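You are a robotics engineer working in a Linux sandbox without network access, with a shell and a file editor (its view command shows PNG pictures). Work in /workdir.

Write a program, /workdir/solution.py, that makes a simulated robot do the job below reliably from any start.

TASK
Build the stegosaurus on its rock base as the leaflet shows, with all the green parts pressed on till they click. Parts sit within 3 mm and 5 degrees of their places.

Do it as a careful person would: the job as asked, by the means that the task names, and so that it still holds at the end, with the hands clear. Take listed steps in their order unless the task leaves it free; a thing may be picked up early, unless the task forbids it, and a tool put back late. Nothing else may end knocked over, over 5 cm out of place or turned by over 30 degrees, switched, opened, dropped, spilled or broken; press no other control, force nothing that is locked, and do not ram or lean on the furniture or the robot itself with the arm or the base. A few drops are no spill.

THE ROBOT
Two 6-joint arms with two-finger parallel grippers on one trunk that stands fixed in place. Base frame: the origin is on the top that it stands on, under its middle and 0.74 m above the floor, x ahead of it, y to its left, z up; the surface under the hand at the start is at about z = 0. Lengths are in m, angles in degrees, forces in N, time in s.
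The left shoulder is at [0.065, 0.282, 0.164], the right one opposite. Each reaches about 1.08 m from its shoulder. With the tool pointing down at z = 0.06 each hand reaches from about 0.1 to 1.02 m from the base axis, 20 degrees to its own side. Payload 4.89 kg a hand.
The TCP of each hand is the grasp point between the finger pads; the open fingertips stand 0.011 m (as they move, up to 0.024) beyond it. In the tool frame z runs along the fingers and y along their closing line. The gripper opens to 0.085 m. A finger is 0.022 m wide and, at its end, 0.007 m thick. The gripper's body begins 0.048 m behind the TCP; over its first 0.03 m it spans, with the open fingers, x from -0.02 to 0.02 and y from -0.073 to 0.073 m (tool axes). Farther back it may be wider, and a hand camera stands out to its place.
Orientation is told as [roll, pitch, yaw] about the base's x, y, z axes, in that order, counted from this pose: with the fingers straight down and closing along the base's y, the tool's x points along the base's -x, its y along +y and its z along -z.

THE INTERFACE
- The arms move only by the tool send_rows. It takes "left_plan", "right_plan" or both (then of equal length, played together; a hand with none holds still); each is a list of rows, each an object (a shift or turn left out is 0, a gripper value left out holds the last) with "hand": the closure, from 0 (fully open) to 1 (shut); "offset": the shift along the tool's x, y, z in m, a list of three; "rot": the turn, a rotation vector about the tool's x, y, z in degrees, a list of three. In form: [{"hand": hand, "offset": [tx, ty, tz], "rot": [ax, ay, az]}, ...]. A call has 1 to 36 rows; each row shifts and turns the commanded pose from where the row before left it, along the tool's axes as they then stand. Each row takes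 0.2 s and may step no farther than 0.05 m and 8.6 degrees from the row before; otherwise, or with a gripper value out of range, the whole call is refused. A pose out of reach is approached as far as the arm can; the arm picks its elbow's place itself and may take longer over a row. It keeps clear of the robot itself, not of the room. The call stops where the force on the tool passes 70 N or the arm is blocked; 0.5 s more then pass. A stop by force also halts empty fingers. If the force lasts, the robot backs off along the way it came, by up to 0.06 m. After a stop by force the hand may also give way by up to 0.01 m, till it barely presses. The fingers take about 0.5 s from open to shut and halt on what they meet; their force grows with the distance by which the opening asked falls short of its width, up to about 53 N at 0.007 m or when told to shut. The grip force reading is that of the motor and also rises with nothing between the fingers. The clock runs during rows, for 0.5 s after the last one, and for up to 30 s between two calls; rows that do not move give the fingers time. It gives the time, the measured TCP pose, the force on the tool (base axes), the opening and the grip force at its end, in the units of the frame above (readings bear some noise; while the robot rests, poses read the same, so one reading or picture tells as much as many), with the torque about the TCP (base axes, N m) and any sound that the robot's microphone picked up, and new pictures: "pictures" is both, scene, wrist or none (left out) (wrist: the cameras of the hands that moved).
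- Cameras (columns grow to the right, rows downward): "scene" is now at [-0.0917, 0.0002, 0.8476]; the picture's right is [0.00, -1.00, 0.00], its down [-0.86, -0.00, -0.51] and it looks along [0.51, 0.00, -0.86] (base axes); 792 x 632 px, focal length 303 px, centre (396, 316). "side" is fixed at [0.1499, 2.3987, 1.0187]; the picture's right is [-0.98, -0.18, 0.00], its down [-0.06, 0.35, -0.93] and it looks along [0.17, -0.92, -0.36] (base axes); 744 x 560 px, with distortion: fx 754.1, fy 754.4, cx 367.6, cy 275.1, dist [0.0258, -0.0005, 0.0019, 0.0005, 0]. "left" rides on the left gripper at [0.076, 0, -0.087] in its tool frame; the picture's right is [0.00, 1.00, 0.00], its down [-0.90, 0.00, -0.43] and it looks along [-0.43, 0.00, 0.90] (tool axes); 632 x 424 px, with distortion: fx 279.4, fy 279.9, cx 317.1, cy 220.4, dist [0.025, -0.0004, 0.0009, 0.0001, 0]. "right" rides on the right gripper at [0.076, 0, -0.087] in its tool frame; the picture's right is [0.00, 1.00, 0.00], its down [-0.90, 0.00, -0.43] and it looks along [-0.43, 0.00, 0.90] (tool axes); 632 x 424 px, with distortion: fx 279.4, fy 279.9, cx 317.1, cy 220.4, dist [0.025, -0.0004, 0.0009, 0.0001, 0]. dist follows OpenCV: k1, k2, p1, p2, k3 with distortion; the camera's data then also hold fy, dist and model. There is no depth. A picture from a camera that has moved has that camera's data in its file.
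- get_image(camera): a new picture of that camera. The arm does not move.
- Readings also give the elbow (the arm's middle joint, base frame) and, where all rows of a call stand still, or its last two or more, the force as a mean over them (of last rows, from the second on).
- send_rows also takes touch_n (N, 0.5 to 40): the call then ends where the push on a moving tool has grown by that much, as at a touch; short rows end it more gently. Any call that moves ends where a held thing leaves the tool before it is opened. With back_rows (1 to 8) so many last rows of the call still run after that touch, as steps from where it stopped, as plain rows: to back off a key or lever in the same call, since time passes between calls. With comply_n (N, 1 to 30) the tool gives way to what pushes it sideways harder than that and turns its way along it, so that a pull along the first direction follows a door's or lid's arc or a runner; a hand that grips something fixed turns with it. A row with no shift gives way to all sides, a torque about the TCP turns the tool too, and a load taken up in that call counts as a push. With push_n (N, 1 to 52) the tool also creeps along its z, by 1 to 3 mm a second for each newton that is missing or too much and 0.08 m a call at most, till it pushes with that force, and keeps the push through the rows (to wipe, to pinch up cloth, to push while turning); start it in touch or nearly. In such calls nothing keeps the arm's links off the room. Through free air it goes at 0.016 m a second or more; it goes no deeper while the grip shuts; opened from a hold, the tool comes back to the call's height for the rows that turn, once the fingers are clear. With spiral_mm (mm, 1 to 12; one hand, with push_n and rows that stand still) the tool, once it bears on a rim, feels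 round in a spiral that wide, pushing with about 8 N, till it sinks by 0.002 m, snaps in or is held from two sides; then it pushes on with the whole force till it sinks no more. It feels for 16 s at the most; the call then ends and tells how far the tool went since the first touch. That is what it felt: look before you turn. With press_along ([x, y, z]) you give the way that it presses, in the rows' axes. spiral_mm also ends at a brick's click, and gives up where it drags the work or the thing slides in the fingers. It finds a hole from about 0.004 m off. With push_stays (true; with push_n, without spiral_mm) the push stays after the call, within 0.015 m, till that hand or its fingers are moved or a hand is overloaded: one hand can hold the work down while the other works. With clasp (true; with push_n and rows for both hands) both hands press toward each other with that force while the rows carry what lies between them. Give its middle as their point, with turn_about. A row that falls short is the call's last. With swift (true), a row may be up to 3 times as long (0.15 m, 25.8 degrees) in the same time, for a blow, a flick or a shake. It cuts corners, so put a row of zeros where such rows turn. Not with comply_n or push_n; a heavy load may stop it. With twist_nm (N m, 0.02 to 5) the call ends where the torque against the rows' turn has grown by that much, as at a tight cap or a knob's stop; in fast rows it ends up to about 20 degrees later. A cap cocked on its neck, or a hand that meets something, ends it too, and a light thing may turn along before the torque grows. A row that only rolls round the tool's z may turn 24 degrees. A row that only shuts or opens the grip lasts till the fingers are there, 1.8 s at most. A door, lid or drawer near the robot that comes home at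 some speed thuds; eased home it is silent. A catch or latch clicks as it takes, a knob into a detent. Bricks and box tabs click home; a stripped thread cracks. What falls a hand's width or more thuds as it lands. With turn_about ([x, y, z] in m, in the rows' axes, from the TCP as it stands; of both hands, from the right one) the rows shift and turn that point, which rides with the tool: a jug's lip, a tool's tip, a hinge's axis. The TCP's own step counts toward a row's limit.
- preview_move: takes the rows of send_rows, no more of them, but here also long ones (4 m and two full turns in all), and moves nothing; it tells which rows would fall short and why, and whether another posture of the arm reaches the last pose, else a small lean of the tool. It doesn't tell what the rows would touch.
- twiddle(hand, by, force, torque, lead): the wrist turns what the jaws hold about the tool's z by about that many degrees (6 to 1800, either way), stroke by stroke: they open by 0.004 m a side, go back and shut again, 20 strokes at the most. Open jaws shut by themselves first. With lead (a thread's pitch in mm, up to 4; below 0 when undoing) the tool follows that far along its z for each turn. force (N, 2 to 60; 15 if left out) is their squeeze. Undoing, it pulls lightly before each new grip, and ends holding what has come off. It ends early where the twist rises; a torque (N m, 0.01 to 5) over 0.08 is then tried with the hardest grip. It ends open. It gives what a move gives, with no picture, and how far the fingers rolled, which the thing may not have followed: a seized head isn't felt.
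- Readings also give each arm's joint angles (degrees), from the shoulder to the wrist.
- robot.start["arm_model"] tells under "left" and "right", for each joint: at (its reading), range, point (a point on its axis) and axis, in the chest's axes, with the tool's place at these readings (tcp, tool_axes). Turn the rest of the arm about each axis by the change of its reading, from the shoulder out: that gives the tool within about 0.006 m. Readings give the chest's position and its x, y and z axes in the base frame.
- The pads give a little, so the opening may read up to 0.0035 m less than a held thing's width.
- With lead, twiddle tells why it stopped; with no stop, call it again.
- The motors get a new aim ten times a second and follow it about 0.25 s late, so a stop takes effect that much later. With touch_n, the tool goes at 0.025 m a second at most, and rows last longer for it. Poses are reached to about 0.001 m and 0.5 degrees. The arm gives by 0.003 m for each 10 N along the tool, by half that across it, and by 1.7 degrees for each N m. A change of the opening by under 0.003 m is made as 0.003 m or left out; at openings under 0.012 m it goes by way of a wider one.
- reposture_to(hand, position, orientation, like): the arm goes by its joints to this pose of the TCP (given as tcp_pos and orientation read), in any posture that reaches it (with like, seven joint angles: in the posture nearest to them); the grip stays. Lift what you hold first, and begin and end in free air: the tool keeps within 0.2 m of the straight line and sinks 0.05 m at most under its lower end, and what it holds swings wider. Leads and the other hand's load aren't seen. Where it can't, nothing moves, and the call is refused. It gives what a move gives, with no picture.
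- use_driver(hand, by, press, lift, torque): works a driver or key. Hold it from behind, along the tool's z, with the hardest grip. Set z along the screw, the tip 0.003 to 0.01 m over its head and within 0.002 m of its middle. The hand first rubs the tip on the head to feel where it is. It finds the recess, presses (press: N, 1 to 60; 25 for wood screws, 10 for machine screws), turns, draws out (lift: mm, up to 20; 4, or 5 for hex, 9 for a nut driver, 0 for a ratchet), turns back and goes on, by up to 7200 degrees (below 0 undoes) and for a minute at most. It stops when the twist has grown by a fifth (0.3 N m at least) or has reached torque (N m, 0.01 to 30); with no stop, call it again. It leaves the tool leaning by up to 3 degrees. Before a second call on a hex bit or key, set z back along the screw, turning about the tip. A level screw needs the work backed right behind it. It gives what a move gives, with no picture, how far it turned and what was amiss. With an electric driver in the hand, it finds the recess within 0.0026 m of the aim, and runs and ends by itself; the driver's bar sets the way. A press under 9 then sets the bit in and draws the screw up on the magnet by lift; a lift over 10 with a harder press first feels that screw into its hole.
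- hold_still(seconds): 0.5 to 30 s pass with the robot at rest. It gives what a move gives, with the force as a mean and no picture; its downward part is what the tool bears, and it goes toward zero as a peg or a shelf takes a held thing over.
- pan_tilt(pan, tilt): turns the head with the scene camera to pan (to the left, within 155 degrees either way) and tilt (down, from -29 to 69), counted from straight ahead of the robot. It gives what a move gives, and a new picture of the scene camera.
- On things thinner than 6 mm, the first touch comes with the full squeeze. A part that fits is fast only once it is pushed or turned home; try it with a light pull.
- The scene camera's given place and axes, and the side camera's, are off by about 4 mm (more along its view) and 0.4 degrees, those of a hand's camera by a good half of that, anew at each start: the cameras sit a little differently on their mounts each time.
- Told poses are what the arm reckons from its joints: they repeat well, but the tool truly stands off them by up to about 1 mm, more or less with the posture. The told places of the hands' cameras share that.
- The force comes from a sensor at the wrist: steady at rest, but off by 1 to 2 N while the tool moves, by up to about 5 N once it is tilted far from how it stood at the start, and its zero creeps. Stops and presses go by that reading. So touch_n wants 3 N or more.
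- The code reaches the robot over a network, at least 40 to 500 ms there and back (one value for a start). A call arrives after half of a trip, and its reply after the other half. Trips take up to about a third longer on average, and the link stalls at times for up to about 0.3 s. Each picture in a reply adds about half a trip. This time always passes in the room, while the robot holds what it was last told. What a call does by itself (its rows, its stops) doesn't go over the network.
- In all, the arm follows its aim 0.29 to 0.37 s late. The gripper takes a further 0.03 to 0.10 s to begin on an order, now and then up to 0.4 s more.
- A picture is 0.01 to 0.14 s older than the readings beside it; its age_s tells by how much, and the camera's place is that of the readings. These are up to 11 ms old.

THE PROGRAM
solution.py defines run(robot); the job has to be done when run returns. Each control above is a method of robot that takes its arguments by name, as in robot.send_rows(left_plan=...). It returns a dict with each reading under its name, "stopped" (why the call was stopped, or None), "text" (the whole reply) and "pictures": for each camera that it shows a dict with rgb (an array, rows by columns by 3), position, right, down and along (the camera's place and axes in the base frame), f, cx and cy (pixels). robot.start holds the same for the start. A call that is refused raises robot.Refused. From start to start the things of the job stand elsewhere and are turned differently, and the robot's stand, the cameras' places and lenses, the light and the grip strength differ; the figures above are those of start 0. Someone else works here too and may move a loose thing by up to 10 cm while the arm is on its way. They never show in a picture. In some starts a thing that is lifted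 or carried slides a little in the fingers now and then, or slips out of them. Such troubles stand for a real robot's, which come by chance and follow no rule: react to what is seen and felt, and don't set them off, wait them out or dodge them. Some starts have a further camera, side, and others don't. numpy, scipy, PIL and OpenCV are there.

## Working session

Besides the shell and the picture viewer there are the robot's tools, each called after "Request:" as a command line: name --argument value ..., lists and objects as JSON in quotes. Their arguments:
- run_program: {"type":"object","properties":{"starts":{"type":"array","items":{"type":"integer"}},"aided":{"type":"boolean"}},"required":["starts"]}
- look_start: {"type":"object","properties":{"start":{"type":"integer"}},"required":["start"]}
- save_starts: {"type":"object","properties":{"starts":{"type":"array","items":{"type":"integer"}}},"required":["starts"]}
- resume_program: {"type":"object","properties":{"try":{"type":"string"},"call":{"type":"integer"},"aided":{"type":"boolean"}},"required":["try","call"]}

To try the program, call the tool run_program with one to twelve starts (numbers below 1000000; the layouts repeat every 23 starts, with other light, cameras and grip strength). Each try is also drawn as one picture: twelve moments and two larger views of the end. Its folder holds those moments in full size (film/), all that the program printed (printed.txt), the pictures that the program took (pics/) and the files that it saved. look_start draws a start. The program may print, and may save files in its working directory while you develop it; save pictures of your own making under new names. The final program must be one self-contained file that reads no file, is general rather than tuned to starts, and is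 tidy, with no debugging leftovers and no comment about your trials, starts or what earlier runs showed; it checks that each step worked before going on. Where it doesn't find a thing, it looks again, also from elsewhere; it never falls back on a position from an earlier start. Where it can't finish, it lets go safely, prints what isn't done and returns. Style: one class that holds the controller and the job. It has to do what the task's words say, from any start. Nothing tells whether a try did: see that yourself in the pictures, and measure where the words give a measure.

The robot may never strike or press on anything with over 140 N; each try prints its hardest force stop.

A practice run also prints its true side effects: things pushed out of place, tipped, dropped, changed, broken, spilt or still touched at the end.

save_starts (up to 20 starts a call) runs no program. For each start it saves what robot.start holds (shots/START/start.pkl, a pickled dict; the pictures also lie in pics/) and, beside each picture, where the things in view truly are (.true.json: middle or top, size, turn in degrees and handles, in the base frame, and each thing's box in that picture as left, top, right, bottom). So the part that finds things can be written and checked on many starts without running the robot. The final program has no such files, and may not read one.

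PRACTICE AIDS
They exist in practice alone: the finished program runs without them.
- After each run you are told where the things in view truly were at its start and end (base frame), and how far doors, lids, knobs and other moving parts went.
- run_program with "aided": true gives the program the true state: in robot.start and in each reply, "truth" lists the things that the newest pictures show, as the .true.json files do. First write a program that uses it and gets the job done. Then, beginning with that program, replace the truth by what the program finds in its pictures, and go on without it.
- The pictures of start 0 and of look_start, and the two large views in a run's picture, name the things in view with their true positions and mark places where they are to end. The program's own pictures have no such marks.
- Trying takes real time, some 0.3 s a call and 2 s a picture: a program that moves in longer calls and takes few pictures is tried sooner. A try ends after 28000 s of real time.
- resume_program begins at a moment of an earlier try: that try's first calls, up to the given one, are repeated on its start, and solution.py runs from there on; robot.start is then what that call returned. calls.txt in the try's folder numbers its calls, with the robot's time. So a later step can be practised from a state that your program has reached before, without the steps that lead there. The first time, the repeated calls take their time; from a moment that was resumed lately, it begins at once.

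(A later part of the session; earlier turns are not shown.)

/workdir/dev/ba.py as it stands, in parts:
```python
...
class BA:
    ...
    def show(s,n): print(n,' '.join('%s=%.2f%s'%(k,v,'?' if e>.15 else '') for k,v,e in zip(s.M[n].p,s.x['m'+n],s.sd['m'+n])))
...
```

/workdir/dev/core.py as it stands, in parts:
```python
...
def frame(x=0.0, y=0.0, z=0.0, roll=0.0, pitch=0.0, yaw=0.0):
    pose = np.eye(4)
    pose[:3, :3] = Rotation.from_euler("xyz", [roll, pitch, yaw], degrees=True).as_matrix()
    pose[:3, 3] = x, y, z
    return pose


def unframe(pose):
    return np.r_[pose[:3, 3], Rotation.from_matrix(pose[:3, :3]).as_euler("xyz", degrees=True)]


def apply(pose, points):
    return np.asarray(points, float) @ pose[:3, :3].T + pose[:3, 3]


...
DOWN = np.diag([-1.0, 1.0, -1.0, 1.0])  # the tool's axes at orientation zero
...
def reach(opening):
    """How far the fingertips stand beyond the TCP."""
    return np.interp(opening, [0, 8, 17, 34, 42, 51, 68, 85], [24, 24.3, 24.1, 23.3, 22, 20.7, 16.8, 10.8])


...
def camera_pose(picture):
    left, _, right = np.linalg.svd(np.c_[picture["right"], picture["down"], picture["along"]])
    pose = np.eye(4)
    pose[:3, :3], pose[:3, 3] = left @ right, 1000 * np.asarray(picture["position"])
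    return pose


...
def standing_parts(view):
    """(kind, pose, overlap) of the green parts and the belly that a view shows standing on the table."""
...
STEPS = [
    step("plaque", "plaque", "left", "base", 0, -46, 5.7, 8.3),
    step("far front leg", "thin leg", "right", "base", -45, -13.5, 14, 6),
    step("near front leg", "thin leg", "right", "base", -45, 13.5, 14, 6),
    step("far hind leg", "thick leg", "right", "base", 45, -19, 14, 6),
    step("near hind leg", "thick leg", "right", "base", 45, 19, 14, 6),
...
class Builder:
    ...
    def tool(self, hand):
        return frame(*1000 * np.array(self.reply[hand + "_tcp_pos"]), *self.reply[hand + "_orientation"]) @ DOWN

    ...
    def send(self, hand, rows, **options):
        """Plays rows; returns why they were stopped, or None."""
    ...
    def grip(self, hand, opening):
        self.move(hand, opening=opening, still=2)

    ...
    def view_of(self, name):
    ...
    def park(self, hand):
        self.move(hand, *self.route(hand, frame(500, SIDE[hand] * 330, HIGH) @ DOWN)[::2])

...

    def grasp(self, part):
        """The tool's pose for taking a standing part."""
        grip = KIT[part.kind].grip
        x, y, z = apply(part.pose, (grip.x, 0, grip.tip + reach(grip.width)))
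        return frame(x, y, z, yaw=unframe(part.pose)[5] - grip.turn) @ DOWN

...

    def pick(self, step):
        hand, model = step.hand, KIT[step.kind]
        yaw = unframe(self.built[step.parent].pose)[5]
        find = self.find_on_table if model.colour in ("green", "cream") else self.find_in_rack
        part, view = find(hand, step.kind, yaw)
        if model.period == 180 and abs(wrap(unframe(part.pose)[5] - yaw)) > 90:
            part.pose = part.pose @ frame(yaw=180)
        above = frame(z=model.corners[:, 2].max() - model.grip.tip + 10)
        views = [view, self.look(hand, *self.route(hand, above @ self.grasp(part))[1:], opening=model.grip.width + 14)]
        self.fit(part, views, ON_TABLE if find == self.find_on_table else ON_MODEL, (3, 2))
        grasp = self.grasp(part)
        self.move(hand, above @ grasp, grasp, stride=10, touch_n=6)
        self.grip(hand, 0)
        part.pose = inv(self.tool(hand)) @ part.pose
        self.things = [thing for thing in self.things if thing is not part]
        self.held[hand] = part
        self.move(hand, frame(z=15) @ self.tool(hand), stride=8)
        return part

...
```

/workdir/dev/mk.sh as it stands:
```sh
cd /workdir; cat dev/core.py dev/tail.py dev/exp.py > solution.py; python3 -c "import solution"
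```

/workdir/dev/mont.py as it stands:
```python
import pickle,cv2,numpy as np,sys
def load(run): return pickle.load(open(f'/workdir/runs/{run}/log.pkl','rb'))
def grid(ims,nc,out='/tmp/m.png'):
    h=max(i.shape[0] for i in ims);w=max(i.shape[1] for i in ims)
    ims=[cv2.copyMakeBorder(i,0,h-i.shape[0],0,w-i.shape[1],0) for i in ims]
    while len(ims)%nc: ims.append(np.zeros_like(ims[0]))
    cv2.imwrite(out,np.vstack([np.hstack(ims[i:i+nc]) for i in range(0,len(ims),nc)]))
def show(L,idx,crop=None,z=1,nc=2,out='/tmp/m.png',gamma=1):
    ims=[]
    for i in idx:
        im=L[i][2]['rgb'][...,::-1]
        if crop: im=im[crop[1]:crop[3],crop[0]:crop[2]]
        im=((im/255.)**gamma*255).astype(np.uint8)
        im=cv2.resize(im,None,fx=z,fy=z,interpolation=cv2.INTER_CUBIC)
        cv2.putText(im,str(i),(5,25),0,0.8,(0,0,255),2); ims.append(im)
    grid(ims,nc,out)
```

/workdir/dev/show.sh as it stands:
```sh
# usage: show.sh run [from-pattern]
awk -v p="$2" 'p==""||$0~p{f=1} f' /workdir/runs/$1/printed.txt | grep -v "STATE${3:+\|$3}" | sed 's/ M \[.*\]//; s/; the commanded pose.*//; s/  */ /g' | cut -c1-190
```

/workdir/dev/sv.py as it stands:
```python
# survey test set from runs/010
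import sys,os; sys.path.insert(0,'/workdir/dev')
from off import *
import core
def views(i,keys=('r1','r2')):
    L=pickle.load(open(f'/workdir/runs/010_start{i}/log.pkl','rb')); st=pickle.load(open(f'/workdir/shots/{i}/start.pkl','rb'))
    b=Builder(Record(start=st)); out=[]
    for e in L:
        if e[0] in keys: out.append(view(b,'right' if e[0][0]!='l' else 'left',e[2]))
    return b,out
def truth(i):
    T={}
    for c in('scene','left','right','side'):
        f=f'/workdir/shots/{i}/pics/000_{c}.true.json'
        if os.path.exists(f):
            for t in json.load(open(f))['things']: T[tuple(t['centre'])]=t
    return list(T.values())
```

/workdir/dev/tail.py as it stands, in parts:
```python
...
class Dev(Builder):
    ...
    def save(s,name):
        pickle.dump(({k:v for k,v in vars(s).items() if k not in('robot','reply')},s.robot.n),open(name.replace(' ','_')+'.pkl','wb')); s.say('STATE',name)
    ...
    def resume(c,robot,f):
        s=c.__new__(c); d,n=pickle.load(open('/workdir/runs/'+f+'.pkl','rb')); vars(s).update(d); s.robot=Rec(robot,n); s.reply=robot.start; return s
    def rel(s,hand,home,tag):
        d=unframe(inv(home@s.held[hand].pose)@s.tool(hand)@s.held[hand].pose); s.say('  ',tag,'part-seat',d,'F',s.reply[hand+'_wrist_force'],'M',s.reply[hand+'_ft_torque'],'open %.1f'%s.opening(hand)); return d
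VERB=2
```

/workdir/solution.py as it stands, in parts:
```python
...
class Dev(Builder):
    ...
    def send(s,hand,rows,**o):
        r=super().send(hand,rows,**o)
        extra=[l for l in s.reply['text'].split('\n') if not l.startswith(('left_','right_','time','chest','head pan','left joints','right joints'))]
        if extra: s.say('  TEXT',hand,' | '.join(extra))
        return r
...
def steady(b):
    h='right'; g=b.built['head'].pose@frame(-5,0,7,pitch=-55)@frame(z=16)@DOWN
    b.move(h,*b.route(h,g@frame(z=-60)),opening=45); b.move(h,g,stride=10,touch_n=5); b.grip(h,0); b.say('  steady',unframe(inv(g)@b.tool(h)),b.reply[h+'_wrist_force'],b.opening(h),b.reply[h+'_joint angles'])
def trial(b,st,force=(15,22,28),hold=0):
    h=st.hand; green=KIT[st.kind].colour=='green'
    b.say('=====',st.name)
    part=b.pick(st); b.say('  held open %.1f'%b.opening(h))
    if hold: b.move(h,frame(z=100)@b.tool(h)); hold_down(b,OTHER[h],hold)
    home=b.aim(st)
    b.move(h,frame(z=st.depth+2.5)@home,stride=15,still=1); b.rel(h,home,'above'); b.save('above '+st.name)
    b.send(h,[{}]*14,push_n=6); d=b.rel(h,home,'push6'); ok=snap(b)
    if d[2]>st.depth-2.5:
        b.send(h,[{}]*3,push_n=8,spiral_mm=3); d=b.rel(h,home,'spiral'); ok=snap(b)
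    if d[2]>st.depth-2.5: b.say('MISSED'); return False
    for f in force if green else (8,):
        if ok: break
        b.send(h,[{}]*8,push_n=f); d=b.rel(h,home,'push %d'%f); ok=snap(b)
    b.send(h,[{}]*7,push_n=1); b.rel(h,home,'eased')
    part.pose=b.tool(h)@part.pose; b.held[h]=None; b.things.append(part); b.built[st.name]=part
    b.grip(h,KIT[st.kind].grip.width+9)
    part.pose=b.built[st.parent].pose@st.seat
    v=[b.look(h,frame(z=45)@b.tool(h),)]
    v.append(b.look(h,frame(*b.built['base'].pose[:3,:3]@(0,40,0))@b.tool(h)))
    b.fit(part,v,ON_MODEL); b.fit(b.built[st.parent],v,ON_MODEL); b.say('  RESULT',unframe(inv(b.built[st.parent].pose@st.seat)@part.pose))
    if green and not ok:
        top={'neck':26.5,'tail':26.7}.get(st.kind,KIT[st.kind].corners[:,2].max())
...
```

```bash
cd /workdir && sed -i "s/('left_','right_','time','chest'/('stops so far','left_','right_','time','chest'/" dev/tail.py; sh dev/show.sh 015_start5 "" "  fit\|stops so far: 1, the hardest at 70 N$\|eased\|RESULT" | sed 's/part-seat//' | cut -c1-150 | head -105
```

```text
[16 60] ===== plaque
[21 75] held open 4.8
[25 83] above  [-0.35 0.09 10.94 0.3 0.01 -0.09] F [-0.2, -0.1, 0.0] open 4.8
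[26 86] push6  [-0.61 -0.06 7.04 0. -0.09 -0.18] F [-1.3, 1.3, 5.3] open 4.8
[27 92] TEXT left the left tool went since the first touch: [-0.0018, 0.0014, -0.0078] | stopped in row 3 (left hand): it sank and bears again, or is 
[27 92] spiral  [ 1.9 0.31 -0.94 -0.7 -0.69 0.53] F [-0.1, -0.5, 1.1] open 4.8
[28 95] push 8  [ 1.65 0.17 -1.04 -0.7 -0.59 0.42] F [-1.9, 1.1, 8.9] open 4.8
[33 108] ===== far front leg
[38 119] held open 21.6
[42 127] above  [-0.44 0.36 8.19 0.21 0.12 0.1 ] F [0.7, -0.2, -0.2] open 21.6
[43 131] push6  [-0.07 -0.47 0.99 0.11 0.12 0.1 ] F [0.6, -0.5, 5.4] open 21.6
[44 133] TEXT right heard: snap
[44 133] push 15  [-0.44 -0.51 -0.21 0.11 0.12 -0.1 ] F [0.5, -1.9, 14.8] open 21.6
[49 143] ===== near front leg
[54 154] held open 21.6
[58 162] above  [0.02 0.03 8.63 0.03 0.06 0.28] F [-0.2, 0.2, 0.3] open 21.6
[59 166] push6  [-0.22 -0.44 0.73 0.03 0.06 0.28] F [-0.1, -0.6, 5.5] open 21.6
[60 169] push 15  [-0.17 -0.77 0.64 -0.17 0.16 0.18] F [0.5, -1.5, 14.5] open 21.6
[61 171] push 22  [-0.27 -0.9 0.54 -0.17 0.06 0.28] F [-1.6, -0.7, 22.5] open 21.6
[62 174] TEXT right heard: snap
[62 174] push 28  [-0.41 -0.95 -0.56 -0.17 0.06 0.18] F [-3.9, -3.8, 27.9] open 21.6
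[67 183] ===== far hind leg
[72 194] held open 33.6
[76 204] above  [ 0.77 0.1 8.38 0.12 -0.33 -0.12] F [0.2, 0.4, 0.1] open 33.6
[77 207] push6  [ 0.16 -0.43 3.09 -0.08 -0.13 -0.12] F [3.3, -0.2, 2.4] open 33.6
[78 210] push 15  [ 0.55 -0.54 1.09 -0.08 -0.13 -0.12] F [0.7, -2.1, 14.7] open 33.6
[79 212] push 22  [ 0.58 -0.9 0.99 -0.08 -0.13 -0.12] F [-1.4, -3.0, 21.7] open 33.6
[80 215] TEXT right heard: snap
[80 215] push 28  [ 0.15 -1.07 -0.31 -0.18 -0.23 -0.32] F [-4.5, -5.0, 29.2] open 34.0
[85 224] ===== near hind leg
[90 236] held open 33.6
[94 245] above  [-0.29 -0.48 8.54 -0.4 -0.02 0.03] F [0.1, 0.4, 0.1] open 33.6
[95 249] push6  [-0.08 -1.13 1.34 -0.2 -0.02 0.02] F [-1.6, -0.9, 7.8] open 33.6
[96 251] push 15  [ 0.05 -1.31 1.14 -0.2 -0.02 0.02] F [-3.3, -2.5, 15.4] open 33.6
[97 254] push 22  [ 0.05 -1.65 1.04 -0.3 0.08 0.02] F [-5.4, -3.7, 22.6] open 33.6
[98 256] TEXT right heard: snap
[98 256] push 28  [-0.22 -1.55 -0.06 -0.7 -0.02 -0.07] F [-5.1, -5.6, 27.3] open 33.6
[103 265] ===== belly
[108 277] held open 58.0
[112 285] above  [ 0.24 -0.86 9.97 -0.2 -0. -0.29] F [0.4, 0.0, -0.7] open 58.0
[113 289] push6  [ 0.01 -0.39 0.37 0.1 -0.21 0.31] F [-0.4, -0.2, 5.1] open 58.0
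[114 291] push 8  [-0.08 -0.43 0.37 0.2 -0.11 0.31] F [-1.6, -0.8, 7.5] open 58.0
[119 300] ===== back
[124 312] held open 50.8
[128 320] above  [ 0.21 0.41 8.09 0.38 -0.02 -0.21] F [0.2, 0.1, -0.1] open 50.8
[129 324] push6  [-0.23 -0.4 0.78 0.28 0.08 -0.21] F [-0.3, -0.3, 4.8] open 50.8
[130 326] push 15  [-0.1 -0.59 0.68 0.28 0.08 -0.21] F [-2.7, -1.6, 14.5] open 50.8
[131 329] push 22  [-0.06 -0.76 0.58 0.18 0.08 -0.21] F [-1.6, -2.1, 21.3] open 50.8
[132 331] push 28  [-0.07 -0.85 0.48 0.18 -0.02 -0.21] F [-3.0, -0.6, 28.3] open 50.8
[139 344] top 8 [-0.14 -0.11 -1.19] [0.2, -0.1, 7.7] [0.1, -0.4, 0.2]
[140 347] top 20 [-0.15 -0.56 -1.28] [-3.4, -2.5, 19.7] [0.0, -0.3, 0.1]
[141 349] TEXT right heard: snap
[141 349] top 30 [ 0.31 -0.35 -2.18] [-5.8, -3.7, 29.6] [0.0, -0.3, -0.1]
[144 354] ===== neck
[149 369] held open 34.4
[153 379] hold [ 2.59 -0.32 5.88 -0.28 -0.12 0.19] [-0.7, 0.0, 7.7]
[154 381] hold [ 2.54 -0.23 5.89 -0.38 -0.32 0.19] [-4.4, 2.5, 25.0] 0.0
[158 391] above  [ 0.11 0.01 8.63 -0.38 -0.14 0.05] F [0.5, 0.0, -0.3] open 34.4
[159 394] push6  [-0.12 -0.52 1.51 0.12 -0.04 0.05] F [-0.3, -0.5, 4.7] open 34.4
[160 397] push 15  [-0.12 -0.6 1.32 0.12 -0.14 0.05] F [-2.6, -1.6, 14.4] open 34.4
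[161 400] TEXT right heard: snap
[161 400] push 22  [-0.3 -0.39 0.12 0.32 -0.14 0.15] F [-1.1, -2.3, 21.4] open 34.4
[165 407] holder [-2.4, 2.1, 24.7]
[166 410] let up [0.5, -0.3, -0.6] [460.3 -19.9 176.8 -0.2 -15.6 -62.1]
[168 418] ===== tail
[173 432] held open 35.2
[177 444] hold [ 1.56 -0.01 6.32 -0.1 -0.17 -0.12] [-1.3, -0.5, 8.0]
[178 446] hold [ 1.62 -0.24 6.51 -0.1 -0.57 -0.12] [-5.8, -2.1, 25.5] 0.0
[182 454] above  [-0.18 0.14 8.85 0.13 0.04 -0.08] F [0.0, -0.1, 0.0] open 35.2
[183 458] push6  [-0.41 0.28 1.15 0.13 0.04 -0.08] F [-0.7, -0.4, 5.4] open 35.2
[184 460] push 15  [-0.59 -0.03 1.07 0.03 0.14 -0.08] F [-2.8, 2.0, 14.4] open 35.2
[185 463] push 22  [-0.65 -0.3 1.01 0.03 0.44 -0.08] F [-5.3, 1.1, 21.1] open 35.2
[186 465] push 28  [-0.65 -0.21 0.93 0.03 0.54 -0.08] F [-3.7, 4.5, 25.8] open 35.2
[193 478] top 8 [ 0.74 0.22 -1.36] [-1.9, 1.9, 9.0] [-4.8, -2.6, 25.1]
[194 481] top 20 [ 0.78 0.09 -1.56] [-5.0, 4.1, 18.6] [-5.1, -2.5, 25.1]
[195 483] TEXT left heard: snap
[195 483] top 30 [ 0.95 0.22 -2.56] [-8.5, 6.8, 30.5] [-4.7, -2.5, 24.8]
[197 487] holder [-4.9, -2.3, 25.3]
[198 490] let up [0.5, 0.4, 0.0] [ 504.7 -103.7 177.9 0.3 -14.6 117.8]
[200 498] ===== head
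[203 508] TEXT right right hand out of reach, approached as far as the arm can: row 3 (row 3: the arm would meet the robot's body; short by 0.003 m an
[204 510] TEXT right stops so far: 1, the hardest at 70 N | stopped in row 2 (right hand): the force on the tool passed its limit at 70 N (the reading
[205 511] held open 0.0
[209 521] hold [ 1.97 -0.33 6.16 0.24 0.08 0.28] [-0.5, 0.0, 7.7]
[210 523] hold [ 2.13 -0.38 6.22 0.14 -0.32 0.29] [-8.4, 4.7, 45.0] 0.0
[214 533] above  [-0.14 0.09 8.02 0.33 0.16 -0.19] F [0.8, 0.1, 0.7] open 0.0
[215 537] push6  [ 0.21 -0.2 -14.08 0.33 0.16 -0.19] F [-0.6, -0.1, 7.3] open 0.0
[216 539] push 15  [ 0.11 -0.38 -14.08 0.33 0.16 -0.19] F [-2.8, -0.7, 14.6] open 0.0
[217 542] push 22  [ 0.11 -0.6 -14.19 0.33 0.16 -0.09] F [-4.9, -1.1, 21.6] open 0.0
[218 544] push 28  [ -0.35 -0.53 -14.48 0.33 0.06 -0.09] F [-6.8, -1.8, 28.3] open 0.0
[225 557] top 8 [ -0.18 0.14 -12.96] [-0.1, -0.3, 4.7] [-7.4, 4.0, 44.7]
[226 560] top 20 [ -0.24 -0.17 -13.16] [-5.4, -2.1, 21.7] [-7.4, 3.7, 44.6]
[227 562] top 30 [ -0.15 -0.22 -13.26] [-4.0, -2.2, 28.1] [-7.4, 3.6, 44.4]
[228 565] top 40 [ -0.44 -0.75 -13.66] [-5.8, -2.7, 39.9] [-7.3, 3.3, 44.3]
[229 568] top 50 [ -0.73 -1.27 -14.37] [-9.3, -3.6, 49.2] [-7.0, 1.7, 45.5]
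[231 571] holder [-7.1, 4.1, 44.6]
[232 574] let up [0.5, -1.1, -0.9] [460.5 -20.5 167.5 -0.6 -15.7 -61.8]
```

View /workdir/runs/015_start5/film.png

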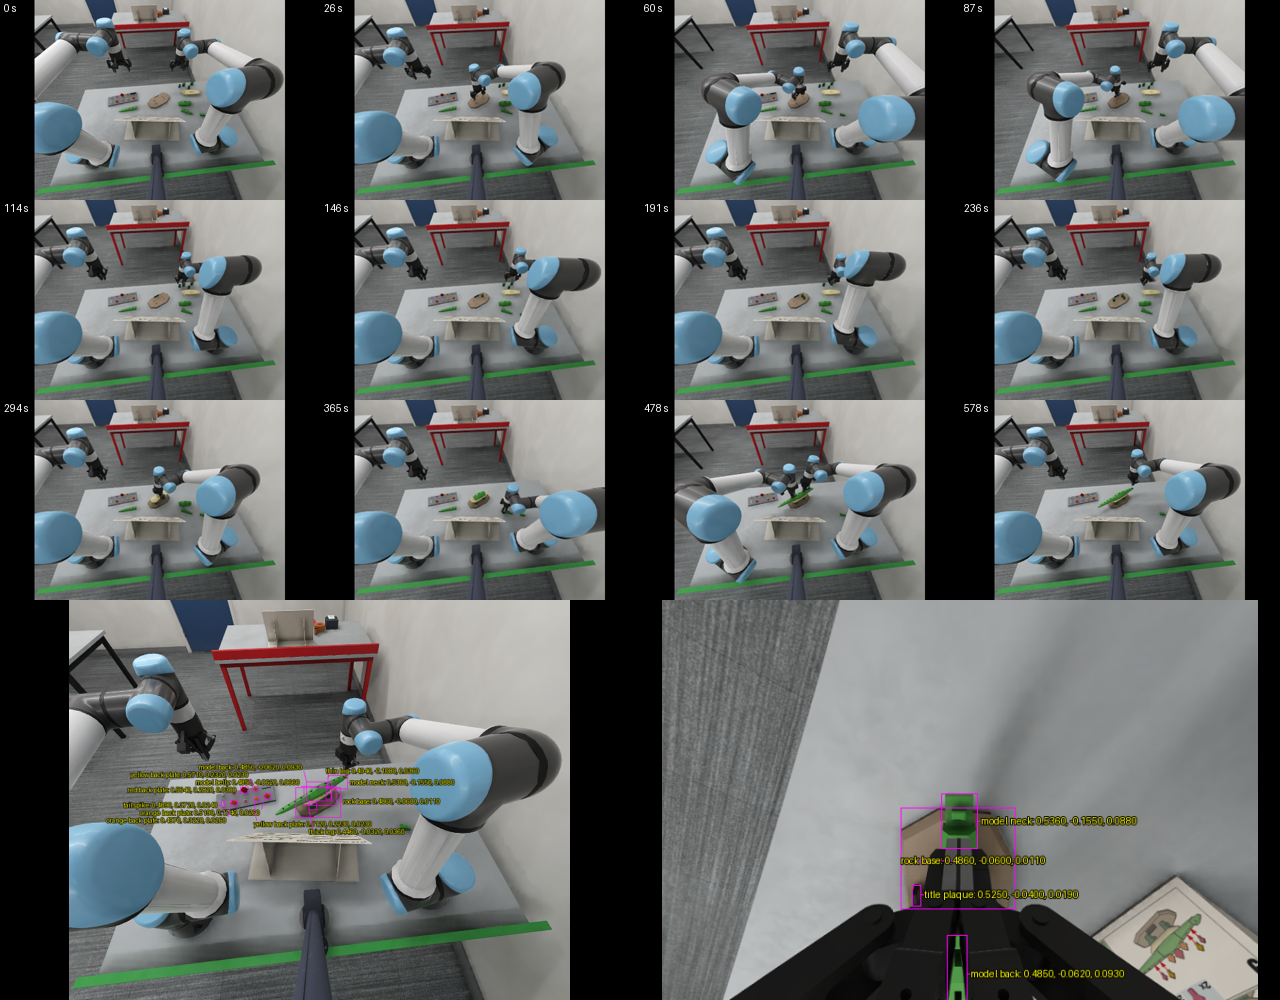

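```bash
cd /workdir
grep -A12 "===== head" runs/015_start5/printed.txt | cut -c1-420; grep "STATE done tail" runs/015_start5/printed.txt
cat > /tmp/t.py <<'E'
import sys; sys.path.insert(0,'/workdir/dev')
from sv import *
for i in range(1,13):
    b,V=views(i,('r1','r2','l1','l2')); out={}
    for v in V:
        for k,p,s in standing_parts(v):
            if k in('head','neck','tail','back') and s>out.get(k,(0,))[0]: out[k]=(s,unframe(p)[[0,1,5]])
    print(i,'  '.join('%s %s r%.0f'%(k,out[k][1].round(),np.hypot(out[k][1][0]-60,abs(out[k][1][1])-420)) for k in sorted(out)))
E
python3 /tmp/t.py
```

```text
[200 498] ===== head
[201 503]   fit head  0.75 [ 300.45 -406.94   -0.38    0.06   -0.02   69.45] d [ 0.53  0.01 -0.38  0.06 -0.02 -0.55] 
[201 503]   fit head  0.26 [ 291.52 -432.7    -0.02   -0.      0.01 -109.32] d [-0.76  0.41 -0.02 -0.    0.01  0.68] 
[202 506]   fit head  0.72 [ 300.43 -406.76   -0.49    0.2    -0.02   69.35] d [ 0.16  0.09 -0.11  0.13 -0.01 -0.1 ] 
[203 508]   TEXT right right hand out of reach, approached as far as the arm can: row 3 (row 3: the arm would meet the robot's body; short by 0.003 m and 0.0 degrees)
[204 510]   TEXT right stops so far: 1, the hardest at 70 N | stopped in row 2 (right hand): the force on the tool passed its limit at 70 N (the readings are from after the stop); the commanded pose is now the measured one
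[205 511]   TEXT right stops so far: 1, the hardest at 70 N
[205 511]   held open 0.0
[206 513]   TEXT right stops so far: 1, the hardest at 70 N
[207 517]   TEXT left stops so far: 1, the hardest at 70 N
[208 518]   TEXT left stops so far: 1, the hardest at 70 N
[209 521]   TEXT left stops so far: 1, the hardest at 70 N
[209 521]   hold [ 1.97 -0.33  6.16  0.24  0.08  0.28] [-0.5, 0.0, 7.7]
[199 494] STATE done tailTraceback (most recent call last):
  File "/tmp/t.py", line 4, in <module>
    b,V=views(i,('r1','r2','l1','l2')); out={}
        ~~~~~^^^^^^^^^^^^^^^^^^^^^^^^^
  File "/workdir/dev/sv.py", line 9, in views
    if e[0] in keys: out.append(view(b,'right' if e[0][0]!='l' else 'left',e[2]))
                                ~~~~^^^^^^^^^^^^^^^^^^^^^^^^^^^^^^^^^^^^^^^^^^^^
  File "/workdir/dev/off.py", line 11, in view
    b.reply={'pictures':{h:P},h+'_opening':opening/1000};return b.view_of(h)
                                                                ~~~~~~~~~^^^
  File "/workdir/dev/core.py", line 480, in view_of
    view.tool = self.tool(name)
                ~~~~~~~~~^^^^^^
  File "/workdir/dev/core.py", line 416, in tool
    return frame(*1000 * np.array(self.reply[hand + "_tcp_pos"]), *self.reply[hand + "_orientation"]) @ DOWN
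                                  ~~~~~~~~~~^^^^^^^^^^^^^^^^^^^
KeyError: 'right_tcp_pos'
```

```bash
cd /workdir && python3 - <<'E'
s=open('dev/off.py').read()
s=s.replace("b.reply={'pictures':{h:P},h+'_opening':opening/1000};return b.view_of(h)",
"u=unframe(camera_pose(P)@inv(b.mount[h])@DOWN);b.reply={'pictures':{h:P},h+'_opening':opening/1000,h+'_tcp_pos':u[:3]/1000,h+'_orientation':u[3:]};return b.view_of(h)")
open('dev/off.py','w').write(s)
E
python3 /tmp/t.py; python3 - <<'E'
import pickle,numpy as np
st=pickle.load(open('/workdir/shots/5/start.pkl','rb'))
for k,v in st['arm_model']['right'].items(): print(k,np.round(v,3).tolist() if not isinstance(v,(str,dict)) and not isinstance(v[0],str) else v)
print(st['chest position'],st['right_joint angles'])
r,P=pickle.load(open('/workdir/runs/015_start5/v202_right.pkl','rb'));print(r['right_joint angles'],r['right_tcp_pos'],r['right_elbow'])
E
```

```text
1 back [ 424. -331.   88.] r375  head [ 342. -429.   70.] r282  neck [ 311. -271.   82.] r292  tail [387. 178.  92.] r407
2 back [ 443. -295.   92.] r403  head [ 466. -406.  100.] r406  neck [ 314. -285.  100.] r288  tail [378. 195.  90.] r390
3 back [ 446. -306.   88.] r402  head [ 346. -444.  114.] r287  neck [ 353. -316.  110.] r312  tail [340. 155.  82.] r385
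4 back [ 421. -298.   90.] r381  head [ 473. -469.  108.] r416  neck [ 357. -272.   90.] r332  tail [417. 244.  72.] r398
5 back [ 425. -291.   88.] r387  head [ 299. -407.   72.] r240  neck [ 356. -262.   60.] r336  tail [422. 164.  98.] r443
6 back [ 429. -321.   92.] r383  head [ 378. -440.   62.] r319  neck [ 425. -156.   68.] r450  tail [460. 210. 100.] r451
7 back [ 435. -274.   70.] r403  head [ 424. -433.   64.] r364  neck [ 318. -202.   92.] r337  tail [311. 193.  94.] r338
8 back [ 434. -317.   92.] r388  head [ 538. -462.   64.] r480  neck [ 365. -262.   86.] r343  tail [381. 160.  94.] r414
9 back [ 417. -297.   94.] r377  head [ 324. -424.   94.] r264  neck [ 332. -289.   80.] r302  tail [420. 161. 106.] r444
10 back [ 426. -286.   90.] r389  head [ 420. -407.   94.] r361  neck [ 275. -250.   64.] r274  tail [392. 209.  88.] r394
11 back [ 424. -269.   94.] r394  head [ 355. -393.  108.] r296  neck [ 325. -273.   64.] r303  tail [377. 179.  86.] r399
12 back [ 430. -278.   94.] r397  head [ 389. -362.   96.] r334  neck [ 252. -255.  126.] r254  tail [404. 228.  84.] r394
at [5.68, 10.64, 0.0, 92.47, 103.14, 89.98, 5.72]
range [[-170.0, 170.0], [-95.0, 112.0], [0.0, 0.0], [2.0, 164.0], [-66.0, 273.0], [-170.0, 170.0], [-175.0, 175.0]]
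point [[0.06, -0.42, 0.0], [0.046, -0.283, 0.0], [0.046, -0.283, 0.0], [0.137, -0.405, 0.418], [0.517, -0.368, 0.329], [0.505, -0.241, 0.329], [0.604, -0.231, 0.229]]
axis [[0.0, 0.0, 1.0], [-0.099, 0.995, 0.0], [0.0, 0.0, 0.0], [-0.099, 0.995, 0.0], [0.099, -0.995, 0.0], [-0.995, -0.099, -0.001], [0.0, 0.0, -1.0]]Traceback (most recent call last):
  File "<stdin>", line 3, in <module>
    return _wrapfunc(a, 'round', decimals=decimals, out=out)
    return _wrapit(obj, method, *args, **kwds)
    result = getattr(arr, method)(*args, **kwds)
numpy._core._exceptions._UFuncOutputCastingError: Cannot cast ufunc 'multiply' output from dtype('float64') to dtype('bool') with casting rule 'same_kind'
```

```bash
cd /workdir && cp dev/exp.py dev/exp_trial.py && cat > dev/exp.py <<'E'
def run(robot):
    b=Dev.resume(robot,'015_start5/done_tail'); h='right'
    def pv(g):
        rows=[];here=b.tool(h)
        for t in (frame(z=150)@g,g):
            c=inv(here)@t; rows.append({'offset':(c[:3,3]/1000).tolist(),'rot':Rotation.from_matrix(c[:3,:3]).as_rotvec(degrees=True).tolist()}); here=t
        return robot.preview_move(right_plan=rows)
    r=pv(frame(280,-407,27,yaw=70)@DOWN); print(list(r),r['text']); r=pv(frame(380,-407,27,yaw=70)@DOWN); print(r['text']); ok=r['text']
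    for az,yaw,pitch,z in ((0,70,0,27),(0,110,0,27),(0,-90,0,27),(0,0,0,27),(0,70,0,50),(0,70,0,110),(45,90,0,27),(0,90,25,27),(0,90,-25,27),(0,90,40,27),(0,90,-40,27),(45,90,25,27),(45,90,-25,27)):
        lo,hi=150,330
        for _ in range(5):
            m=(lo+hi)/2; t=pv(frame(60+m*np.cos(np.radians(az)),-420+m*np.sin(np.radians(az)),z,pitch=pitch,yaw=yaw)@DOWN)['text']
            if 'short' in t and 'short' not in ok or 'would meet' in t or 'out of reach' in t: lo=m; why=t
            else: hi=m
        print(az,yaw,pitch,z,'r',round(hi),why[:110].replace('\n',' '))
E
sh dev/mk.sh
```

```text
(no output)
```

Request:
resume_program --try "015_start5" --call 199

```text
start 5: the program ran to its end; ended at 516 s after 67 calls; force stops 0; side effects: none; picture: runs/016_start5/film.png
truly, at the start (base frame, m): rock base middle [0.485, -0.06, 0.011], turned 118.0 degrees; model belly middle [0.541, -0.377, 0.016], turned 84.0 degrees; red back plate middle [0.564, 0.282, 0.03], turned 99.0 degrees; orange back plate middle [0.519, 0.174, 0.026], turned 99.0 degrees; orange back plate middle [0.497, 0.322, 0.026], turned 99.0 degrees; yellow back plate middle [0.571, 0.232, 0.023], turned 99.0 degrees; pink back plate middle [0.504, 0.273, 0.02], turned 99.0 degrees; yellow back plate middle [0.512, 0.223, 0.023], turned 99.0 degrees; pink back plate middle [0.556, 0.331, 0.02], turned 99.0 degrees; tail spike middle [0.489, 0.372, 0.024], turned 99.0 degrees; tail spike middle [0.549, 0.381, 0.024], turned 99.0 degrees; title plaque middle [0.579, 0.183, 0.018], turned 99.0 degrees; thin leg middle [0.631, -0.284, 0.022], turned 92.0 degrees; thin leg middle [0.605, -0.374, 0.022], turned 90.0 degrees; thick leg middle [0.643, -0.329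, 0.022], turned 103.0 degrees; thick leg middle [0.65, -0.416, 0.022], turned 91.0 degrees
truly, at the end (base frame, m): rock base middle [0.485, -0.06, 0.011], turned 118.0 degrees; model belly middle [0.484, -0.062, 0.066], turned 118.0 degrees; red back plate middle [0.564, 0.282, 0.03], turned 99.0 degrees; orange back plate middle [0.519, 0.174, 0.026], turned 99.0 degrees; orange back plate middle [0.497, 0.322, 0.026], turned 99.0 degrees; yellow back plate middle [0.571, 0.232, 0.023], turned 99.0 degrees; pink back plate middle [0.504, 0.273, 0.02], turned 99.0 degrees; yellow back plate middle [0.512, 0.223, 0.023], turned 99.0 degrees; pink back plate middle [0.556, 0.331, 0.02], turned 99.0 degrees; tail spike middle [0.489, 0.372, 0.024], turned 99.0 degrees; tail spike middle [0.549, 0.381, 0.024], turned 99.0 degrees; title plaque middle [0.524, -0.04, 0.019], turned 118.0 degrees; thin leg middle [0.517, -0.095, 0.036], turned 118.0 degrees; thin leg middle [0.493, -0.108, 0.036], turned 119.0 degrees; thick leg middle [0.446, -0.031, 0.036], turned 118.0 degrees; thick leg middle [0.479, -0.013, 0.036], turned 118.0 degrees
['stopped', 'text', 'right hand would fall short', 'pictures'] right hand would fall short: row 2 (row 2: the arm would meet the robot's body; short by 0.03 m and 0.0 degrees; no clear posture reaches the last pose from here; it does with the tool turned by [-14.0, -6.0, 0.0] degrees about the base axes)
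every row is in reach
0 70 0 27 r 251 right hand would fall short: row 2 (row 2: the arm would meet the robot's body; short by 0.005 m and 0.0 degre
0 110 0 27 r 251 right hand would fall short: row 2 (row 2: the arm would meet the robot's body; short by 0.005 m and 0.0 degre
0 -90 0 27 r 251 right hand would fall short: row 2 (row 2: the arm would meet the robot's body; short by 0.005 m and 0.0 degre
0 0 0 27 r 251 right hand would fall short: row 2 (row 2: the arm would meet the robot's body; short by 0.005 m and 0.0 degre
0 70 0 50 r 229 right hand would fall short: row 2 (row 2: the arm would meet the robot's body; short by 0.005 m and 0.0 degre
0 70 0 110 r 206 right hand would fall short: row 2 (row 2: the arm would meet the robot's body; short by 0.141 m and 0.0 degre
45 90 0 27 r 251 right hand would fall short: row 2 (row 2: the arm would meet the robot's body; short by 0.006 m and 0.0 degre
0 90 25 27 r 246 right hand would fall short: row 2 (row 2: the arm would meet the robot's body; short by 0.009 m and 0.0 degre
0 90 -25 27 r 218 right hand would fall short: row 2 (row 2: the arm would meet the robot's body; short by 0.094 m and 0.0 degre
0 90 40 27 r 229 right hand would fall short: row 2 (row 2: the arm would meet the robot's body; short by 0.003 m and 0.0 degre
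0 90 -40 27 r 218 right hand would fall short: row 2 (row 2: the arm would meet the robot's body; short by 0.147 m and 1.0 degre
45 90 25 27 r 167 right hand would fall short: row 2 (row 2: the arm would meet the robot's body; short by 0.005 m and 0.0 degre
45 90 -25 27 r 324 right hand would fall short: row 2 (row 2: the arm would meet the robot's body; short by 0.011 m and 0.0 degre
```

```bash
cd /workdir
sh dev/show.sh 015_start5 "===== plaque" | head -14 | cut -c1-140; sh dev/show.sh 015_start5 | grep RESULT
python3 - <<'E'
s=open('/workdir/dev/core.py').read()
s=s.replace('''        x, y, z = apply(part.pose, (grip.x, 0, grip.tip + reach(grip.width)))
        return frame(x, y, z, yaw=unframe(part.pose)[5] - grip.turn) @ DOWN''','''        x, y, z = apply(part.pose, (grip.x, 0, grip.tip + 11 * np.sin(np.radians(abs(lean)))))
        return frame(x, y, z, pitch=lean, yaw=unframe(part.pose)[5] - grip.turn) @ frame(z=reach(grip.width)) @ DOWN''')
s=s.replace("def grasp(self, part):","def grasp(self, part, lean=0):").replace("def pick(self, step):","def pick(self, step, lean=0):").replace("self.grasp(part)","self.grasp(part, lean)")
open('/workdir/dev/core.py','w').write(s)
e=open('/workdir/dev/exp_trial.py').read()
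e=e.replace("def trial(b,st,force=(15,22,28),hold=0):","def push(b,h,f,n,**k): b.send(h,[{}]*n,push_n=f,press_along=(b.tool(h)[:3,:3].T@(0,0,-1)).tolist(),**k)\ndef trial(b,st,force=(15,22,28),hold=0,lean=0):")
e=e.replace("b.pick(st)","b.pick(st,lean)").replace("b.send(h,[{}]*14,push_n=6)","push(b,h,6,14+2*int(st.depth-6))").replace("b.send(h,[{}]*3,push_n=8,spiral_mm=3)","push(b,h,8,3,spiral_mm=3)").replace("b.send(h,[{}]*8,push_n=f); d=","push(b,h,f,8); d=").replace("b.send(h,[{}]*7,push_n=1); b.rel","push(b,h,1,7); b.rel")
e=e[:e.index('def run(')]+'''def run(robot):
    b=Dev.resume(robot,'015_start5/done_tail')
    if not trial(b,STEPS[9],hold=45,lean=-20): return
    b.park('right'); steady(b); b.save('steady')
    for st in STEPS[10:]:
        if not trial(b,st): break
'''
open('/workdir/dev/exp.py','w').write(e)
E
sh dev/mk.sh
```

```text
[16 60] ===== plaque
[17 66] fit rack 0.60 [535.42 277.81 1.98 0.29 -0.07 98.35] d [ 1.88 0.29 1.98 0.29 -0.07 -0.65] 
[18 70] fit plaque 0.76 [579.04 182.57 4.92 -0.94 -1.01 98.89] d [-0.56 -0.58 -1.4 0.09 -0.03 -0.52] 
[21 75] held open 4.8
[23 80] fit plaque held 0.88 [ -1.77 -0.34 35.85 179.95 0.61 -179.84] d [ 1.18 0.08 -0.08 0.69 0.4 0.26] 
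[23 80] fit base 0.76 [484. -61.86 1.11 0.14 -0.02 117.92] d [ 0.06 -0.31 0.79 0.11 0.03 -0.11] 
[25 83] above part-seat [-0.35 0.09 10.94 0.3 0.01 -0.09] F [-0.2, -0.1, 0.0] open 4.8
[26 86] push6 part-seat [-0.61 -0.06 7.04 0. -0.09 -0.18] F [-1.3, 1.3, 5.3] open 4.8
[27 92] TEXT left the left tool went since the first touch: [-0.0018, 0.0014, -0.0078] | stopped in row 3 (left hand): it sank and bears aga
[27 92] spiral part-seat [ 1.9 0.31 -0.94 -0.7 -0.69 0.53] F [-0.1, -0.5, 1.1] open 4.8
[28 95] push 8 part-seat [ 1.65 0.17 -1.04 -0.7 -0.59 0.42] F [-1.9, 1.1, 8.9] open 4.8
[29 97] eased part-seat [ 1.58 0.13 -0.94 -0.7 -0.69 0.43] F [-0.8, 0.3, 2.5] open 4.8
[32 102] fit plaque 0.80 [524.21 -40.09 7.92 0.13 0.13 118.21] d [ 0.41 0.3 1.22 -0.01 0.15 0.29] 
[32 102] fit base 0.68 [483.29 -61.71 0.62 -0.04 0.06 118.34] d [ 0.46 0.56 -0.5 -0.18 0.08 0.41] 
[32 102] RESULT [-0.4 -0.29 1.57 0.17 0.07 -0.13]
[48 141] RESULT [-0.15 -0.18 0.35 0.41 0.09 -0.13]
[66 181] RESULT [-0.33 0.09 0.49 0.33 0.02 0.46]
[84 223] RESULT [ 0.29 -0.01 0.39 0.13 0.09 0.42]
[102 264] RESULT [-0.2 0.3 1.24 0.73 -0.24 0.59]
[118 299] RESULT [-0.46 0.01 1.64 -0.15 -0.26 0.37]
[136 339] RESULT [-0.54 0.39 1.39 0.44 0.46 -0.26]
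[165 407] RESULT [-1.6 -0.15 1.49 0.08 0.53 0.13]
[190 473] RESULT [-0.38 -0.34 0.4 -0.15 -0.21 -0.12]
[222 552] RESULT [ 1.02 -0.3 -1.67 0.03 -0.37 0.89]
```

Request:
resume_program --try "015_start5" --call 199

```text
start 5: the program ran to its end; ended at 944 s after 174 calls; force stops 0; side effects: sg neck is still touched; picture: runs/017_start5/film.png
truly, at the start (base frame, m): rock base middle [0.485, -0.06, 0.011], turned 118.0 degrees; model belly middle [0.541, -0.377, 0.016], turned 84.0 degrees; red back plate middle [0.564, 0.282, 0.03], turned 99.0 degrees; orange back plate middle [0.519, 0.174, 0.026], turned 99.0 degrees; orange back plate middle [0.497, 0.322, 0.026], turned 99.0 degrees; yellow back plate middle [0.571, 0.232, 0.023], turned 99.0 degrees; pink back plate middle [0.504, 0.273, 0.02], turned 99.0 degrees; yellow back plate middle [0.512, 0.223, 0.023], turned 99.0 degrees; pink back plate middle [0.556, 0.331, 0.02], turned 99.0 degrees; tail spike middle [0.489, 0.372, 0.024], turned 99.0 degrees; tail spike middle [0.549, 0.381, 0.024], turned 99.0 degrees; title plaque middle [0.579, 0.183, 0.018], turned 99.0 degrees; thin leg middle [0.631, -0.284, 0.022], turned 92.0 degrees; thin leg middle [0.605, -0.374, 0.022], turned 90.0 degrees; thick leg middle [0.643, -0.329, 0.022], turned 103.0 degrees; thick leg middle [0.65, -0.416, 0.022], turned 91.0 degrees
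truly, at the end (base frame, m): rock base middle [0.486, -0.06, 0.011], turned 118.0 degrees; model belly middle [0.484, -0.063, 0.066], turned 119.0 degrees; red back plate middle [0.484, -0.062, 0.125], turned 119.0 degrees; orange back plate middle [0.502, -0.096, 0.118], turned 119.0 degrees; orange back plate middle [0.466, -0.029, 0.118], turned 119.0 degrees; yellow back plate middle [0.442, 0.014, 0.106], turned 119.0 degrees; pink back plate middle [0.428, 0.04, 0.1], turned 119.0 degrees; yellow back plate middle [0.524, -0.135, 0.106], turned 119.0 degrees; pink back plate middle [0.537, -0.16, 0.099], turned 119.0 degrees; tail spike middle [0.414, 0.066, 0.101], turned 119.0 degrees; tail spike middle [0.4, 0.091, 0.098], turned 118.0 degrees; title plaque middle [0.525, -0.04, 0.019], turned 119.0 degrees; thin leg middle [0.518, -0.095, 0.036], turned 118.0 degrees; thin leg middle [0.494, -0.108, 0.036], turned 119.0 degrees; thick leg middle [0.446, -0.032, 0.036], turned 119.0 degrees; thick leg middle [0.48, -0.014, 0.036], turned 118.0 degrees
.35  0.21  0.25  0.45 -0.17] 
[351 886]    above part-seat [ 0.03  0.32 12.78  0.24  0.29  0.3 ] F [0.2, 0.0, 0.3] M [0.07, 0.06, 0.02] open 4.8
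[351 886] STATE above inner spike
[352 892]    push6 part-seat [ 0.32  0.06 10.08  0.24  0.29  0.3 ] F [-1.5, 1.1, 5.6] M [0.1, 0.06, 0.01] open 4.8
[353 895]   TEXT left the left tool went since the first touch: [-0.0001, 0.0007, -0.0098] | stopped in row 3 (left hand): it sank and bears again, or is held from two sides; the commanded pose is now the measured one
[353 895]    spiral part-seat [ 0.58 -0.07  0.27  0.24  0.39  0.3 ] F [0.1, -0.6, 1.5] M [0.08, 0.03, 0.01] open 4.8
[354 898]    push 8 part-seat [ 0.49 -0.24 -0.03  0.24  0.39  0.3 ] F [-1.5, 0.7, 8.1] M [0.08, 0.06, 0.01] open 4.8
[355 900]    eased part-seat [ 0.55 -0.25  0.27  0.24  0.29  0.3 ] F [-0.3, -0.2, 0.8] M [0.09, 0.01, 0.03] open 4.8
[358 905]   fit spike  0.72 [413.85  66.25  84.2   -0.32  -0.19 118.57] d [-0.11 -0.33  0.02  0.03 -0.02  0.21] 
[358 905]   fit tail  0.92 [450.06  -0.66  74.83  -0.21   0.04 118.32] d [-0.21 -0.34 -0.13  0.15  0.21 -0.05] 
[358 905]   RESULT [ 0.07  0.1   0.42 -0.12 -0.23  0.26]
[358 905] STATE done inner spike
[358 905] ===== outer spike
[359 910]   fit rack  0.78 [533.73 277.16   1.99   0.53  -0.29  98.47] d [ 0.22  0.33  0.07  0.02 -0.    0.02] 
[360 913]   fit spike  0.85 [548.38 380.47   7.69   0.03  -0.55  98.2 ] d [-0.23  0.23  0.42 -0.01 -0.01  0.19] 
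[363 918]   held open 5.2
[365 925]   fit spike held 0.65 [   0.18   -0.2    36.71 -179.94    0.71   89.6 ] d [-0.41  0.14 -0.   -0.06 -0.26  0.2 ] 
[365 925]   fit tail  0.83 [449.59  -0.69  74.92  -0.17  -0.03 118.38] d [ 0.19  0.43  0.09  0.03 -0.07  0.07] 
[367 929]    above part-seat [ 0.09 -0.05 12.93  0.14  0.02  0.22] F [0.2, -0.4, 0.3] M [0.11, 0.04, 0.01] open 4.8
[367 929] STATE above outer spike
[368 934]    push6 part-seat [-0.56 -0.04  0.73  0.14  0.12  0.22] F [-0.2, 0.1, 5.9] M [0.09, 0.04, 0.03] open 4.8
[369 936]    push 8 part-seat [-0.63 -0.08  0.53  0.14  0.02  0.32] F [-0.7, 1.0, 7.9] M [0.07, 0.08, 0.02] open 4.8
[370 939]    eased part-seat [0.13 0.08 1.03 0.14 0.02 0.32] F [0.4, -0.9, 0.8] M [0.03, 0.03, 0.02] open 4.8
[373 944]   fit spike  0.72 [400.17  91.11  81.57  -0.17  -0.01 117.72] d [ 0.26 -0.18  0.1   0.01  0.02 -0.66] 
[373 944]   fit tail  0.91 [449.65  -0.67  74.93  -0.01  -0.01 118.4 ] d [-0.02 -0.07  0.01  0.16  0.01  0.02] 
[373 944]   RESULT [ 0.28 -0.13  0.11 -0.16 -0.   -0.68]
[373 944] STATE done outer spike
```

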